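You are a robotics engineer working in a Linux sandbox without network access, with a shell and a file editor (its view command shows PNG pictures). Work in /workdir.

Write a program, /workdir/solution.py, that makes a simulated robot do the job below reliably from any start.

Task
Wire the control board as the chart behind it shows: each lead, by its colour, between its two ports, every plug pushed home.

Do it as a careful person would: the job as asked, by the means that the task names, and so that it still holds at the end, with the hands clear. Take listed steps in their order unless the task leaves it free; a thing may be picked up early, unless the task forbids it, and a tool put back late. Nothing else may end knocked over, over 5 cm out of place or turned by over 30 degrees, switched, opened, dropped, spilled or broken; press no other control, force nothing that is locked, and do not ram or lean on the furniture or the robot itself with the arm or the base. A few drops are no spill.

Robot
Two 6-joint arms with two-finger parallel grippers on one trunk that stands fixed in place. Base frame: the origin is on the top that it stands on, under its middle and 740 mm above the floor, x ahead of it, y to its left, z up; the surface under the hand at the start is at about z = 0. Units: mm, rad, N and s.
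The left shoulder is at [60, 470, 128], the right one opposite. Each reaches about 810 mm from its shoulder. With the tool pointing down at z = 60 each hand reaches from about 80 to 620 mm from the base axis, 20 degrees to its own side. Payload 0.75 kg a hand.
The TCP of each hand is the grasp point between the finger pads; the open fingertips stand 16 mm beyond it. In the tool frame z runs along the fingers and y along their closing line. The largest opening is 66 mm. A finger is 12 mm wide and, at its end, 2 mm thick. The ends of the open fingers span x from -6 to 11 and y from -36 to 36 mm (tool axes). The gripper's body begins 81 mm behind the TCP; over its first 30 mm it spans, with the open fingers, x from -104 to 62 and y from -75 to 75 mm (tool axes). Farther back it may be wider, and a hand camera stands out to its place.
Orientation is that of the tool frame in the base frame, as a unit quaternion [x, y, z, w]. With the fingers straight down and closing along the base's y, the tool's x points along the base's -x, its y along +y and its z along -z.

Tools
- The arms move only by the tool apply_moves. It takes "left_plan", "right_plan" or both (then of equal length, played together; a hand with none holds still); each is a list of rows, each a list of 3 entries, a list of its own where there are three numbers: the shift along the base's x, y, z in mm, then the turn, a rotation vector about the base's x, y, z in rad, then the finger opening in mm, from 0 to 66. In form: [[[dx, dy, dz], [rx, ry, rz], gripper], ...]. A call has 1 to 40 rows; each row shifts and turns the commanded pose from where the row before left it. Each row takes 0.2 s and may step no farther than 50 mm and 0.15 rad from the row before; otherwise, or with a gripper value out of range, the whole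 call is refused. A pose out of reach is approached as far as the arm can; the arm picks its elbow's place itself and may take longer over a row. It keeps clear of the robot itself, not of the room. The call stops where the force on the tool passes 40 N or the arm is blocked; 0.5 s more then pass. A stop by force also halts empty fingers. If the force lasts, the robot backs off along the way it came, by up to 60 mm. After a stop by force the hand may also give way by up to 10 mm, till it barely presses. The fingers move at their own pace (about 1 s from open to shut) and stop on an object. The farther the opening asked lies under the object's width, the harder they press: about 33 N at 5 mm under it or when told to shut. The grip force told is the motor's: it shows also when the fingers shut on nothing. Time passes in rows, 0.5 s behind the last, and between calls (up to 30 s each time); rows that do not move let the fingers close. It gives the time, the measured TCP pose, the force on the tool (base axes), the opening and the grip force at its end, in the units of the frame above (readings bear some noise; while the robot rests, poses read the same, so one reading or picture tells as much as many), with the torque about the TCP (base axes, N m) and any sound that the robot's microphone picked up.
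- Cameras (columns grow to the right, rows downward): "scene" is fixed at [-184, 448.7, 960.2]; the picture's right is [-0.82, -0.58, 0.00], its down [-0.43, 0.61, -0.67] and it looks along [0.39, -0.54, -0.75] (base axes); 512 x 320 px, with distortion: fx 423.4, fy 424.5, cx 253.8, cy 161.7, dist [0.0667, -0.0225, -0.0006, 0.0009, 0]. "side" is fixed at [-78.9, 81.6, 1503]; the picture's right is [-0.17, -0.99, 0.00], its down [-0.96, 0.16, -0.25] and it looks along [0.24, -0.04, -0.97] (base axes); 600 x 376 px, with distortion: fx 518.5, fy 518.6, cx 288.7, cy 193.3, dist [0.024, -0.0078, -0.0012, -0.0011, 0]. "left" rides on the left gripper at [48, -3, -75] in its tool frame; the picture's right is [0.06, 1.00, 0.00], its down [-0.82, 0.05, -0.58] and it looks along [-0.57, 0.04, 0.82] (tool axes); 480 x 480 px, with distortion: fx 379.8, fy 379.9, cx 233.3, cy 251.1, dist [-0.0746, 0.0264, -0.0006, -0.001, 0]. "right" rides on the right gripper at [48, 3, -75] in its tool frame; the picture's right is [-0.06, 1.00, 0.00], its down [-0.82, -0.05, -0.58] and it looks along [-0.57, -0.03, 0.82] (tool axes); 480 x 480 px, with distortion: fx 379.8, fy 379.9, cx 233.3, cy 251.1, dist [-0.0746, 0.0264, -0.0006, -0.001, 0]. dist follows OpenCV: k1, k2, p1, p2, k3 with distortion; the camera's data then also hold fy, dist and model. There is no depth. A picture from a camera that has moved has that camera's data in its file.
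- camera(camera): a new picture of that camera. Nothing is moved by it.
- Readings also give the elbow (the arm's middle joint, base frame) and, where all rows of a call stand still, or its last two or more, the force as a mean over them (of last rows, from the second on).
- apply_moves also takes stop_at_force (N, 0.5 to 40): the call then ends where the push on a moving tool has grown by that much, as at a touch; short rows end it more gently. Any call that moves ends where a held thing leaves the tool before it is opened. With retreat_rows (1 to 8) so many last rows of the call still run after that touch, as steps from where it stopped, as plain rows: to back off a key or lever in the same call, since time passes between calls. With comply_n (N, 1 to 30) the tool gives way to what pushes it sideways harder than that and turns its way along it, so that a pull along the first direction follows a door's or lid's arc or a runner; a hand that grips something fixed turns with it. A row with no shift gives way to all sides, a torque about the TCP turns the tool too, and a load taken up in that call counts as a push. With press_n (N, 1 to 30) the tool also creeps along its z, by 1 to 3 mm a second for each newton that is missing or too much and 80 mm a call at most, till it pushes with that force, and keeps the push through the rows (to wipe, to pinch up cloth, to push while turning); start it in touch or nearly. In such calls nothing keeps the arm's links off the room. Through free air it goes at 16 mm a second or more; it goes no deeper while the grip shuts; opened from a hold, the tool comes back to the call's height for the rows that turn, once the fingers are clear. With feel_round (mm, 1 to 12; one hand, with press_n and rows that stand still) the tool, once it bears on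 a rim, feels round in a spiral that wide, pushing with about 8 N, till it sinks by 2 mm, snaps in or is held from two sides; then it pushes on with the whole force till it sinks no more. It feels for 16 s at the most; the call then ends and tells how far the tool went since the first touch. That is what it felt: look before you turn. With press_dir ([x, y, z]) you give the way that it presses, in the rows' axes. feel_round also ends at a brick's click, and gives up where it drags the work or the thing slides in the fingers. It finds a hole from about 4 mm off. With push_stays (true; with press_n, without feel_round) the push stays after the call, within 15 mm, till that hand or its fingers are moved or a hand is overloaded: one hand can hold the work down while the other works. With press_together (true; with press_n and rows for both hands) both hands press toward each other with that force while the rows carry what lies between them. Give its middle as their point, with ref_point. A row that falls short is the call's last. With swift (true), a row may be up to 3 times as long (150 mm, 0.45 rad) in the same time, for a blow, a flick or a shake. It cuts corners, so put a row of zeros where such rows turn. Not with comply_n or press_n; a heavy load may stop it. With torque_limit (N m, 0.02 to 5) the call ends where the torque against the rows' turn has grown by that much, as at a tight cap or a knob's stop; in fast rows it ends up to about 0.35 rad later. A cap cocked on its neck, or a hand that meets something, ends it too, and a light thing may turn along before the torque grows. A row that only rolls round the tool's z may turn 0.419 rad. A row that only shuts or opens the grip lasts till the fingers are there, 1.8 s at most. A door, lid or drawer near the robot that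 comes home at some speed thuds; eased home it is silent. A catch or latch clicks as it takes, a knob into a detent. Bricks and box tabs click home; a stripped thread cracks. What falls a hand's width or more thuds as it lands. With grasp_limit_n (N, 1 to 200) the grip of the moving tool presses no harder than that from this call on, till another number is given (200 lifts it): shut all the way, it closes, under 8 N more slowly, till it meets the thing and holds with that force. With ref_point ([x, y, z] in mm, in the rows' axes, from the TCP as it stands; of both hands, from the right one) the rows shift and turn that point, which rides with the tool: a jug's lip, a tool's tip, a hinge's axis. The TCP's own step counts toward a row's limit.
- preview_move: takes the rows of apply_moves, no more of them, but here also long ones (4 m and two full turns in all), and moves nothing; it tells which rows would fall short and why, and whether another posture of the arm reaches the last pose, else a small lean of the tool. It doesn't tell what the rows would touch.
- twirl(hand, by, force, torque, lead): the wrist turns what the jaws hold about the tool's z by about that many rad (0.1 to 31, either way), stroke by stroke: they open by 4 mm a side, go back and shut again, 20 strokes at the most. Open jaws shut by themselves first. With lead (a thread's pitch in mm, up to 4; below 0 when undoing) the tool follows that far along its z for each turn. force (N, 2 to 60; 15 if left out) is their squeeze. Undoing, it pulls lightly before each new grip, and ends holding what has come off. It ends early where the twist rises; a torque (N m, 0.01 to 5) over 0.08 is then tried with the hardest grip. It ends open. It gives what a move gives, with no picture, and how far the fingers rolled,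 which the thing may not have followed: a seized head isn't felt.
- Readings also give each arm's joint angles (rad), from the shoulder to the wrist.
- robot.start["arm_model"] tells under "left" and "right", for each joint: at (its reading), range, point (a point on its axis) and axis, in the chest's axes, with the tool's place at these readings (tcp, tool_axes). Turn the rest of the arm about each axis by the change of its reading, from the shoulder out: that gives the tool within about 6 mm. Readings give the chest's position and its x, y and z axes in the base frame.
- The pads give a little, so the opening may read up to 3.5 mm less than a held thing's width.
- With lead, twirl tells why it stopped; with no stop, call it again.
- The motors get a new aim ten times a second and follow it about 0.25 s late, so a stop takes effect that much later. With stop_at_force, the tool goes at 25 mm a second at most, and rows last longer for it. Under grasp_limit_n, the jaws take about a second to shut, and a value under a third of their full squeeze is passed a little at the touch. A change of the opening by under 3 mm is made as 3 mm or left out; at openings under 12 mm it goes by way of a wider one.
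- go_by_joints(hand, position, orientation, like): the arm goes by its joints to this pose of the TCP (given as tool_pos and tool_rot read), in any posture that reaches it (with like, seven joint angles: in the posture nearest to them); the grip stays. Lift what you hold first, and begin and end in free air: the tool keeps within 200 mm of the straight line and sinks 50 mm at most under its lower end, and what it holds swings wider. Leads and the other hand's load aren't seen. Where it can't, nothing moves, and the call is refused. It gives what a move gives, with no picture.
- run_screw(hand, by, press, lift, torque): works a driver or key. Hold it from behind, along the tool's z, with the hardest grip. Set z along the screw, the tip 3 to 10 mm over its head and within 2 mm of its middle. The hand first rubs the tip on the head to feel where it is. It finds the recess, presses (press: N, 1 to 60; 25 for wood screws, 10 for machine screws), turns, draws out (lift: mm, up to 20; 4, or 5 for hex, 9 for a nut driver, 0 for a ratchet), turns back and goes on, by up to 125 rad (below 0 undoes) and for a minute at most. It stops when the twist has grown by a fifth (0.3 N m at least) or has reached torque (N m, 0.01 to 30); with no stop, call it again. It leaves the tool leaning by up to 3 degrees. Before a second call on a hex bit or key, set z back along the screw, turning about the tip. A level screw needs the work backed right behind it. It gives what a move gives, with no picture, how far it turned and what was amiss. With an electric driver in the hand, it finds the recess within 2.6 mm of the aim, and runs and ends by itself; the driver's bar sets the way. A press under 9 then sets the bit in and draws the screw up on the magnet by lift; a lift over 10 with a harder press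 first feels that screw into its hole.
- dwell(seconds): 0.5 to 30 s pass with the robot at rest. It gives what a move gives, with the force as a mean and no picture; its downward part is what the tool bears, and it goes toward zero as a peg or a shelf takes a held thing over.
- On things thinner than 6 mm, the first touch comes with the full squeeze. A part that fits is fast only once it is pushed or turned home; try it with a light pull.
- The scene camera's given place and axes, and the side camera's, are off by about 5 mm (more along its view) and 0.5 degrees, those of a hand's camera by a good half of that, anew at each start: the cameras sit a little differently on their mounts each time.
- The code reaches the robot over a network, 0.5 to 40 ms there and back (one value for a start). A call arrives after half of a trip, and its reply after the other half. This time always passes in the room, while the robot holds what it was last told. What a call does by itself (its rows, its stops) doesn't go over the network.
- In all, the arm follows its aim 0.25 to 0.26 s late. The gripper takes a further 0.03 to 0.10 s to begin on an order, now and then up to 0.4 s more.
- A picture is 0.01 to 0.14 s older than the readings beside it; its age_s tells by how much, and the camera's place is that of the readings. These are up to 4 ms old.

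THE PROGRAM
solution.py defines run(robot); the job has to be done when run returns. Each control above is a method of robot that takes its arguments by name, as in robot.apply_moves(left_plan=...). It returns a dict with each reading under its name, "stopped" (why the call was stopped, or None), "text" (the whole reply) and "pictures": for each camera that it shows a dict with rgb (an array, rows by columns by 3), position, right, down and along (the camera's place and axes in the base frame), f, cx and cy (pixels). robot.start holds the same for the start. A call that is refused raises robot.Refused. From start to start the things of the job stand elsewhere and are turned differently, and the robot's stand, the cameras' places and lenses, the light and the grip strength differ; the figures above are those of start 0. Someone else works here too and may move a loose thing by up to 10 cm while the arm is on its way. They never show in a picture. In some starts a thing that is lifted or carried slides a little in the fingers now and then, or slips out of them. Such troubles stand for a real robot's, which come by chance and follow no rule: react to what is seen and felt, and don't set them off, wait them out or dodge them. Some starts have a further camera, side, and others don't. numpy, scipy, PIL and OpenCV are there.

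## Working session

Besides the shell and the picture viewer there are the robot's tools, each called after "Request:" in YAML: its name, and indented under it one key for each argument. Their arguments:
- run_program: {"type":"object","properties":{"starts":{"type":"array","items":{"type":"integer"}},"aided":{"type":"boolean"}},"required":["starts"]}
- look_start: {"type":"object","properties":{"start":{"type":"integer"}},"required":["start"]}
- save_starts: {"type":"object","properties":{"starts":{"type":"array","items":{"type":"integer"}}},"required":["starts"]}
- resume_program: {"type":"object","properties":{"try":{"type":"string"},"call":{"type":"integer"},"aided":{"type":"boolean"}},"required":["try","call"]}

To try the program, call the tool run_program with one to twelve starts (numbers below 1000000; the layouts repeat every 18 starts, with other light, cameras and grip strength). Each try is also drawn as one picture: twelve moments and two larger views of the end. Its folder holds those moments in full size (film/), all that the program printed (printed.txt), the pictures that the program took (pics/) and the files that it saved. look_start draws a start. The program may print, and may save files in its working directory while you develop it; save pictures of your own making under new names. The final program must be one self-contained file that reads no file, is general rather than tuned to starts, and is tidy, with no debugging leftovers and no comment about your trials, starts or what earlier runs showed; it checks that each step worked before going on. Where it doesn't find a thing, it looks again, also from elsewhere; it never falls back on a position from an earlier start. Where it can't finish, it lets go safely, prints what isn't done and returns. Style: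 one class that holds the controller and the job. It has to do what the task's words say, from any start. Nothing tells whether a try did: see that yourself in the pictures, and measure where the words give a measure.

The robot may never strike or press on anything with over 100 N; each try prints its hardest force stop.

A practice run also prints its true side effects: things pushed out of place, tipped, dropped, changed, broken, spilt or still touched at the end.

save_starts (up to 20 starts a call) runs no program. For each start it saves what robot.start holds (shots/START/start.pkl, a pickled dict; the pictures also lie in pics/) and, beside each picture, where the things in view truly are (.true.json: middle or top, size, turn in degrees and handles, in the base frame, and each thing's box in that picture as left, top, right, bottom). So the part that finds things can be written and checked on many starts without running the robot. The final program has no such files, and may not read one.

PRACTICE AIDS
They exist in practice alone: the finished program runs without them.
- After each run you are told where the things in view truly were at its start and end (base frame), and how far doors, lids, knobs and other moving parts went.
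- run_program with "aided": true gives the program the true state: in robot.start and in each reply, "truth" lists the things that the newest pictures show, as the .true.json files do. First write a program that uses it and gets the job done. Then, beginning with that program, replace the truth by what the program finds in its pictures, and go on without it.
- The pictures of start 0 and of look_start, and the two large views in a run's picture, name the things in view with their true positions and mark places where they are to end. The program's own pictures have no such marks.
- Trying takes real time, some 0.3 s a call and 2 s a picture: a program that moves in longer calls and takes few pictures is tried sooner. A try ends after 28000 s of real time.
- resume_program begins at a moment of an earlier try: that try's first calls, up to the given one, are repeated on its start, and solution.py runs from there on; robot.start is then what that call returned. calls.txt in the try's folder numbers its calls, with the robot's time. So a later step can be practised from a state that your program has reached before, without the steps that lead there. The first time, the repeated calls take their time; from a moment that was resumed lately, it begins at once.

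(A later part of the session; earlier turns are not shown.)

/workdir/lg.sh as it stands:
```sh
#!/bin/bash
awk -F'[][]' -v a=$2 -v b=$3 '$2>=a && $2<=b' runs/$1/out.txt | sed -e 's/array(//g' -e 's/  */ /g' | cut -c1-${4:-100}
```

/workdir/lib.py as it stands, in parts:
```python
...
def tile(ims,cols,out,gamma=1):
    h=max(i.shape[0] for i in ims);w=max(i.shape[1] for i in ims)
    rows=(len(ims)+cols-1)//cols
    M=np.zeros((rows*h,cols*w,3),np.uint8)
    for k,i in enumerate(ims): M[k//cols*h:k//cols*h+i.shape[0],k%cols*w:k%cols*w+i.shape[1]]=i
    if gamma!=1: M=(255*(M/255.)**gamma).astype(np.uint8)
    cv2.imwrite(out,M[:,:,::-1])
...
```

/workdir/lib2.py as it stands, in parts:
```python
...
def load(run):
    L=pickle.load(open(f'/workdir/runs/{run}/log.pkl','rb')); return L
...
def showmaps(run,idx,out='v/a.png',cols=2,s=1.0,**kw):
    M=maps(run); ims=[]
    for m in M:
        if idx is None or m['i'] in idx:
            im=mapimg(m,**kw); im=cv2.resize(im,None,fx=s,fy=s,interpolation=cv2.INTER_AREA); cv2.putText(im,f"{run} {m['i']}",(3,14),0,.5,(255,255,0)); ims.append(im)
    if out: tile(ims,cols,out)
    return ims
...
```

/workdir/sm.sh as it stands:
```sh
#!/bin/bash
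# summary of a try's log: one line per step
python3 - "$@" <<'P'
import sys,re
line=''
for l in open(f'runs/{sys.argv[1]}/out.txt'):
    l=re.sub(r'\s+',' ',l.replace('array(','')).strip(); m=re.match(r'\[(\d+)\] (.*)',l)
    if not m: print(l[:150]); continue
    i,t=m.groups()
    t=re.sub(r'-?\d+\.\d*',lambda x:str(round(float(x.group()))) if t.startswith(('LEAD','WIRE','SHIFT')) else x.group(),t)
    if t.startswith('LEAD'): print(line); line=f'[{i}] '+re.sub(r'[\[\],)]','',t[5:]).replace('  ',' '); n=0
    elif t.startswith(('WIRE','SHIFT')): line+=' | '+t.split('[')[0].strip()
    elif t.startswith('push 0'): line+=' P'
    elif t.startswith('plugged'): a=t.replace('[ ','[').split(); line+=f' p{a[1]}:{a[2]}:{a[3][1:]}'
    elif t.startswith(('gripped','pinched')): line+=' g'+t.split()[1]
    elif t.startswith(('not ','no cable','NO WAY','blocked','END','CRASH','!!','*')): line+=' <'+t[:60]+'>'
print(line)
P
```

```bash
cd /workdir; python - <<'P'
s=open('sm.sh').read()
s=s.replace("elif t.startswith('push 0')","elif t.startswith('marks')").replace("line+=' <'+t[:60]+'>'","line+=' S' if t=='!! heard: snap' else ' <'+t[:60]+'>'").replace("'no cable',","'no cable','no route',")
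open('sm.sh','w').write(s)
P
./sm.sh 015_start5 | cut -c1-190; ./sm.sh 015_start9 | cut -c1-250
```

```text
[62] orange -47 -328 -95 -29 -35 85 t 119 | WIRE 92 right 8 0 g11.4 P S p8:0.52:1.5
[95] orange -32 17 37 t 164 | WIRE 38 right 6 0 g11.4 P P S p6:1.0:0.7
[142] white -87 345 91 -67 48 -89 t 220 | WIRE 53 right 5 0 g15.0 P P S p5:0.8:0.1
[188] white -104 228 73 t 278 | SHIFT 70 right 5 inf g2.9
[206] white -182 175 91 t 318 | SHIFT 54 left 16 inf g15.0
[226] white -116 201 67 t 363 | WIRE 55 left 3 0 g15.0 P S p3:0.98:0.2
[265] yellow -129 -428 -113 -36 -157 67 t 423 | WIRE 50 right 7 0 g15.0 P S p7:1.0:0.4
[297] yellow -165 -261 -101 t 462 | WIRE 69 right 9 24 g15.0 P S p9:1.0:0.5
[335] red -134 30 -83 -129 318 73 t 512 | WIRE 62 left 0 0 g11.4 P S p0:1.0:0.7
[368] red -164 81 -101 t 561 | WIRE 63 left 1 0 g11.4 P p1:0.96:-5.2 S p1:0.96:0.4
[420] green -198 -339 -107 -138 -57 73 t 623 | WIRE 190 right 10 0 g15.0 P S p10:0.88:0.3
[453] green -204 -400 -119 t 664 | SHIFT 185 right 5 inf g2.7
[469] green -201 -361 -113 t 695 | SHIFT 201 right 5 inf <!! right OOR: row 16 (row 16: the arm would meet the robot's>
[472] green -201 -362 -113 t 706 | SHIFT 210 right 5 inf <!! right OOR: row 2 (row 2: the arm would meet the robot's b> <blocked [-0.2 -0. 4.3] [-0.5, -1.8, 4.8]>
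[479] green -196 -368 -101 t 723 | SHIFT 152 right 5 inf <!! right OOR: row 1 (row 1: the arm would meet the robot's b> <blocked [-0.7 -0.2 8.9] [0.2, -0.8, 3.7]>
[487] green -201 -362 -113 t 738 | SHIFT 210 right 5 inf <!! right OOR: row 19 (row 19: the arm would meet the robot's>
[490] green -196 -366 -101 t 752 | SHIFT 258 right 5 inf <!! right OOR: row 17 (row 17: the arm would meet the robot's>
[493] green -201 -361 -113 t 765 | SHIFT 178 right 5 inf g3.0
[516] blue -200 262 67 -298 -13 -113 t 810 | SHIFT 27 left 16 inf g15.0
[535] blue -297 -18 -107 -100 141 1 t 860 | WIRE 118 left 2 0 g15.0 P P P S p2:1.0:0.1
[590] blue -264 71 -149 t 926 | SHIFT 67 left 5 inf g2.2
[608] blue -203 18 -107 t 964 | SHIFT 59 right 16 inf g16.6 <blocked [-0.8 0.1 2.2] [1.3, 0.6, 9.3]>
[627] blue -156 13 -83 t 1004 | WIRE 53 right 4 0 g15.0 P P p4:1.0:-4.2 S p4:1.0:0. p0:1.0:0.8 p1:0.92:0.4 p2:1.0:0.1 p3:0.98:0.1 p4:1.0:-0. p5:0.82:0.3 p6:1.0:0.7 p7:1.0:0.5 p8:0.5:1.5 p9:1
[729] green -193 -344 -107 t 1136 | SHIFT 197 right 5 inf <!! right OOR: row 4 (row 4: the arm would meet the robot's b> <blocked [ 1.3 0.1 10.7] [0.2, -1.2, 2.5]>
[735] green -196 -343 -113 t 1153 | SHIFT 204 right 5 inf <!! right OOR: row 1 (row 1: the arm would meet the robot's b> <blocked [ 0.7 0.2 11.2] [-1.2, -1.5, 4.1]>
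[742] green -194 -343 -113 t 1168 | SHIFT 208 right 5 inf g2.5
[759] green -216 -264 -101 t 1200 | SHIFT 68 right 5 inf <!! right OOR: row 2 (row 2: the arm would meet the robot's b> <blocked [0.6 0.5 6.8] [0.0, -0.8, 3.5]>
[766] green -217 -265 -101 t 1216 | SHIFT 75 right 5 inf g2.7
[783] green -210 -271 133 t 1244 | SHIFT 185 right 5 inf g0.0 <!! heard: pop>
[797] green -82 -152 -47 t 1276 | SHIFT 170 right 5 inf g0.8
[813] green -168 -135 49 t 1310 | SHIFT 152 right 5 inf <!! right OOR: row 1 (row 1: the arm would meet the robot's b> <blocked [-0.4 0.7 6.3] [-0.2, -0.2, 4.7]> p0:1.0:0.7 p0:0.96:0.9 p1:0.
[1030] green -169 -136 49 -78 -152 31 t 1549 | WIRE 206 right 11 0 g12.0
[1044] green -165 -137 49 -77 -151 31 t 1569 | SHIFT 61 right 16 337 g12.0
[1060] green -83 -343 -59 -79 -156 61 t 1597 | WIRE 197 right 11 0 g12.0 <!! row 1 (right hand): FORCE at 53 N ;>
[1076] green -82 -345 -59 -82 -157 61 t 1619 | SHIFT 51 right 5 318 g2.0
[1094] green -158 -94 79 -93 -280 -41 t 1654 | WIRE 45 right 11 0 <not takeable True>
[1098] green -159 -92 79 -91 -284 -41 t 1664 | WIRE 109 right 10 0 g15.0 P S p10:0.86:0.4
[1131] green -106 -285 -47 t 1705 | WIRE 29 right 11 0 g15.0 <no route> <no route> <no route> <no route> <no route> <no route> <no route> <no route> <no route> <no route> <no route> <no rout
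[1158] green -102 -285 -47 t 1735 | WIRE 149 right 11 0 g15.0 <no route> <no route> <no route> <no route> <no route> <no route> <no route> <no route> <no route> <no route> <no route> <no rou

[67] white -35 321 90 -33 24 -90 t 154 | SHIFT 48 left 5 inf g2.0
[85] white -26 -1 -84 -78 292 108 t 191 | WIRE 97 left 3 0 g15.0 P S p3:1.0:0.4
[126] white -13 -34 -30 t 254 | WIRE 58 left 5 12 g15.0 P S p5:0.83:0.2
[163] green -17 -360 -72 -122 -91 102 t 302 | WIRE 112 right 10 0 g15.0 P S p10:0.86:0.6
[197] green -2 -365 -42 t 348 | SHIFT 135 right 5 inf g2.0
[216] green -223 -354 -126 t 397 | WIRE 78 right 11 24
[219] green -227 -354 -120 t 409 | SHIFT 84 right 16 inf g16.7 <blocked [-0.3 0.7 2.1] [0.2, 1.4, 13.5]>
[233] green -222 -340 -114 t 437 | WIRE 63 right 11 12 g15.0 P S p11:1.0:1.
[268] orange -91 -345 -102 -62 -56 84 t 490 | WIRE 149 right 8 0 g11.6 P S p8:0.5:1.
[306] orange -49 61 48 t 550 | WIRE 111 left 6 0 <not takeable False>
[315] orange -49 61 48 t 581 | WIRE 112 right 6 0 g11.6 P S p6:1.0:0.7
[350] red -131 296 90 -139 4 -102 t 637 | WIRE 54 left 0 0 g11.6 P S p0:1.0:0.3
[382] red -173 84 -108 t 679 | WIRE 56 left 1 0 g11.6 P P S p1:1.0:1.
[430] yellow -176 -320 -96 -182 -34 84 t 738 | WIRE 62 right 9 0 g15.0 P S p9:1.0:0.5
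[463] yellow -193 -7 108 t 782 | WIRE 63 right 7 0 g15.0 P P P P S p7:1.0:0.1
[538] blue -228 -27 -96 -209 266 84 t 865 | WIRE 60 left 2 0 g15.0 P S p2:1.0:0.2
[571] blue -223 15 -126 t 906 | WIRE 67 left 4 0 g15.0 P P S p4:1.0:0.2 p0:0.96:0.2 p1:0.87:0.8 p2:1.0:0.1 p3:1.0:-0.6 p4:1.0:0.2 p5:0.97:-0.8 p5:0.92:0.4 p6:0.96:0.9 p7:1.0:-0. p8:0.51:1.1 p9:1.0:0.4 p10:0.88:0.3 p11:1.0:0.7 <END t 1021.5 snaps 12 [
```

```bash
cd /workdir && python - <<'P'
from lib2 import *
ims=showmaps('015_start5',(420,453,469,493,759,783,797,813,1030,1060,1094,1131),None,s=.7,x1=30,x0=-330,y0=-480,y1=60)
ims+=showmaps('015_start9',(126,163,268,306),None,s=.7,x1=30,x0=-330,y0=-300,y1=240)
tile(ims,4,'v/a.png')
L=load('015_start5')
for i,l in enumerate(L):
    if 'out of reach' in l[2]['text']:
        r=l[2]; print(i,r['right_tool_pos'],np.array(r['right_joint angles']),[t for t in r['text'].split('\n') if 'out of reach' in t][0][40:200])
print(L[1070][2]['text'][:100])
P
./lg.sh 015_start5 1060 1076 130;./lg.sh 015_start5 1131 1150 130; ./lg.sh 015_start9 216 219
```

```text
470 [189.2, -457.1, 96.0] [-0.23 -0.46  0.    2.52  0.21  1.41 -1.61] ar as the arm can: row 16 (row 16: the arm would meet the robot's body; short by 8.0 mm and 0.0 rad)
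476 [209.6, -385.1, 31.9] [ 0.44 -0.59  0.    2.83  0.12  0.63 -0.54] ar as the arm can: row 2 (row 2: the arm would meet the robot's body; short by 5.0 mm and 0.0 rad)
484 [223.2, -368.5, 30.6] [ 0.62 -0.49  0.    2.79 -0.12  0.56  0.22] ar as the arm can: row 1 (row 1: the arm would meet the robot's body; short by 9.0 mm and 0.017 rad)
488 [200.1, -428.6, 94.9] [ 0.43 -0.31  0.    2.42 -0.1   1.43  2.09] ar as the arm can: row 19 (row 19: the arm would meet the robot's body; short by 5.0 mm and 0.0 rad)
491 [192.6, -463.3, 96.1] [-0.25 -0.45  0.    2.51  0.2   1.4  -1.64] ar as the arm can: row 17 (row 17: the arm would meet the robot's body; short by 9.0 mm and 0.0 rad)
732 [204.4, -404.9, 43.9] [ 0.06 -0.29  0.    2.6   0.32  1.09 -1.46] ar as the arm can: row 4 (row 4: the arm would meet the robot's body; short by 9.0 mm and 0.0 rad)
739 [202.2, -362.3, 41.5] [ 1.08 -0.62  0.    2.87 -0.62  0.7   0.49] ar as the arm can: row 1 (row 1: the arm would meet the robot's body; short by 6.0 mm and 0.0 rad)
763 [172.2, -336.1, 34.6] [ 0.96 -0.6   0.    2.83 -0.14  0.62  0.27] ar as the arm can: row 2 (row 2: the arm would meet the robot's body; short by 6.0 mm and 0.0 rad)
818 [166.0, -310.1, 26.4] [ 0.96 -0.48  0.    2.8   0.04  0.53 -0.25] ar as the arm can: row 1 (row 1: the arm would meet the robot's body; short by 7.0 mm and 0.017 rad)
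t: 1609.7
left_tool_pos: [321.0, 398.5, 256.3]
left_tool_rot: [-0.015, 0.999, -0.032, 0.006]
left_fo
[1060] LEAD green [[ -82.9, -343.2, -59.3]), [ -79.2, -155.8, 60.7])] t 1596.9
[1060] WIRE 197 right 11 0 [ -82.9 -343.2 -99. -98.9]
[1062] lying 0.64 [-7.8 13.2 -6.2] [ 3.2 -0.5]
[1064] lying 0.76 [-8.2 6.5 -2.3] [-2.6 1.1]
[1067] lying 0.55 [-4.7 -0.5 -3.2] [1.5 0.3]
[1068] gripped 12.0 [ 1.2 0. -4.9 -0. 0.7 -0. ] 0
[1071] !! row 1 (right hand): FORCE at 53 N ; 
[1076] LEAD green [[ -82.1, -345.3, -59.3]), [ -82.2, -157.4, 60.7])] t 1618.6
[1076] SHIFT 51 right 5.0 317.7058973129641 [-106.1 -204.7 -168.4 -144.9 -178. -92.7] 97.14609772436746
[1131] LEAD green [[-106.4, -284.9, -47.3])] t 1705.2
[1131] WIRE 29 right 11 0 [-106.4 -284.9 -0. -223. ]
[1133] lying 1.0 [ 3.2 -15.1 0.1] [-4.4 0.7]
[1135] lying 1.0 [ 3.9 -16. 0.2] [-0.2 -0.1]
[1140] lying 1.02 [ 3.9 -16.2 0.1] [-0.1 -0.2]
[1141] gripped 15.0 [-0.1 -0. -0.1 -0. 16.3 0. ] 0
[1143] held 1.1 [ 0.2 -0.2 0.1 0.2 0.4 -0.7]
[1144] no route
[1145] held 1.17 [-0.2 -0.1 0.1 -0.2 0.1 -0.5]
[1145] no route
[1145] no route
[1146] held 1.17 [-0.1 -0.1 0. -0.1 0. -0.2]
[1146] no route
[1146] no route
[1147] held 1.17 [-0. -0. 0. -0.1 0. -0. ]
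[1147] no route
[1147] no route
[1148] held 1.17 [-0. -0. 0. -0. 0. -0.]
[1148] no route
[1148] no route
[1149] held 1.17 [-0. 0. 0. -0. 0.1 0. ]
[1149] no route
[1149] no route
[1150] held 1.17 [ 0. -0. 0. 0. -0. -0.]
[1150] no route
[1150] no route
[216] LEAD green [[-223.1, -354.1, -125.6])] t 396.9
[216] WIRE 78 right 11 24 [-223.1 -354.1 0. -223. ]
[219] LEAD green [[-227.1, -353.5, -119.6])] t 409.0
[219] SHIFT 84 right 16.0 inf [-219.9 -340.9 -208. -321.2 -207.3 -335.7] -87.85622232452458
```

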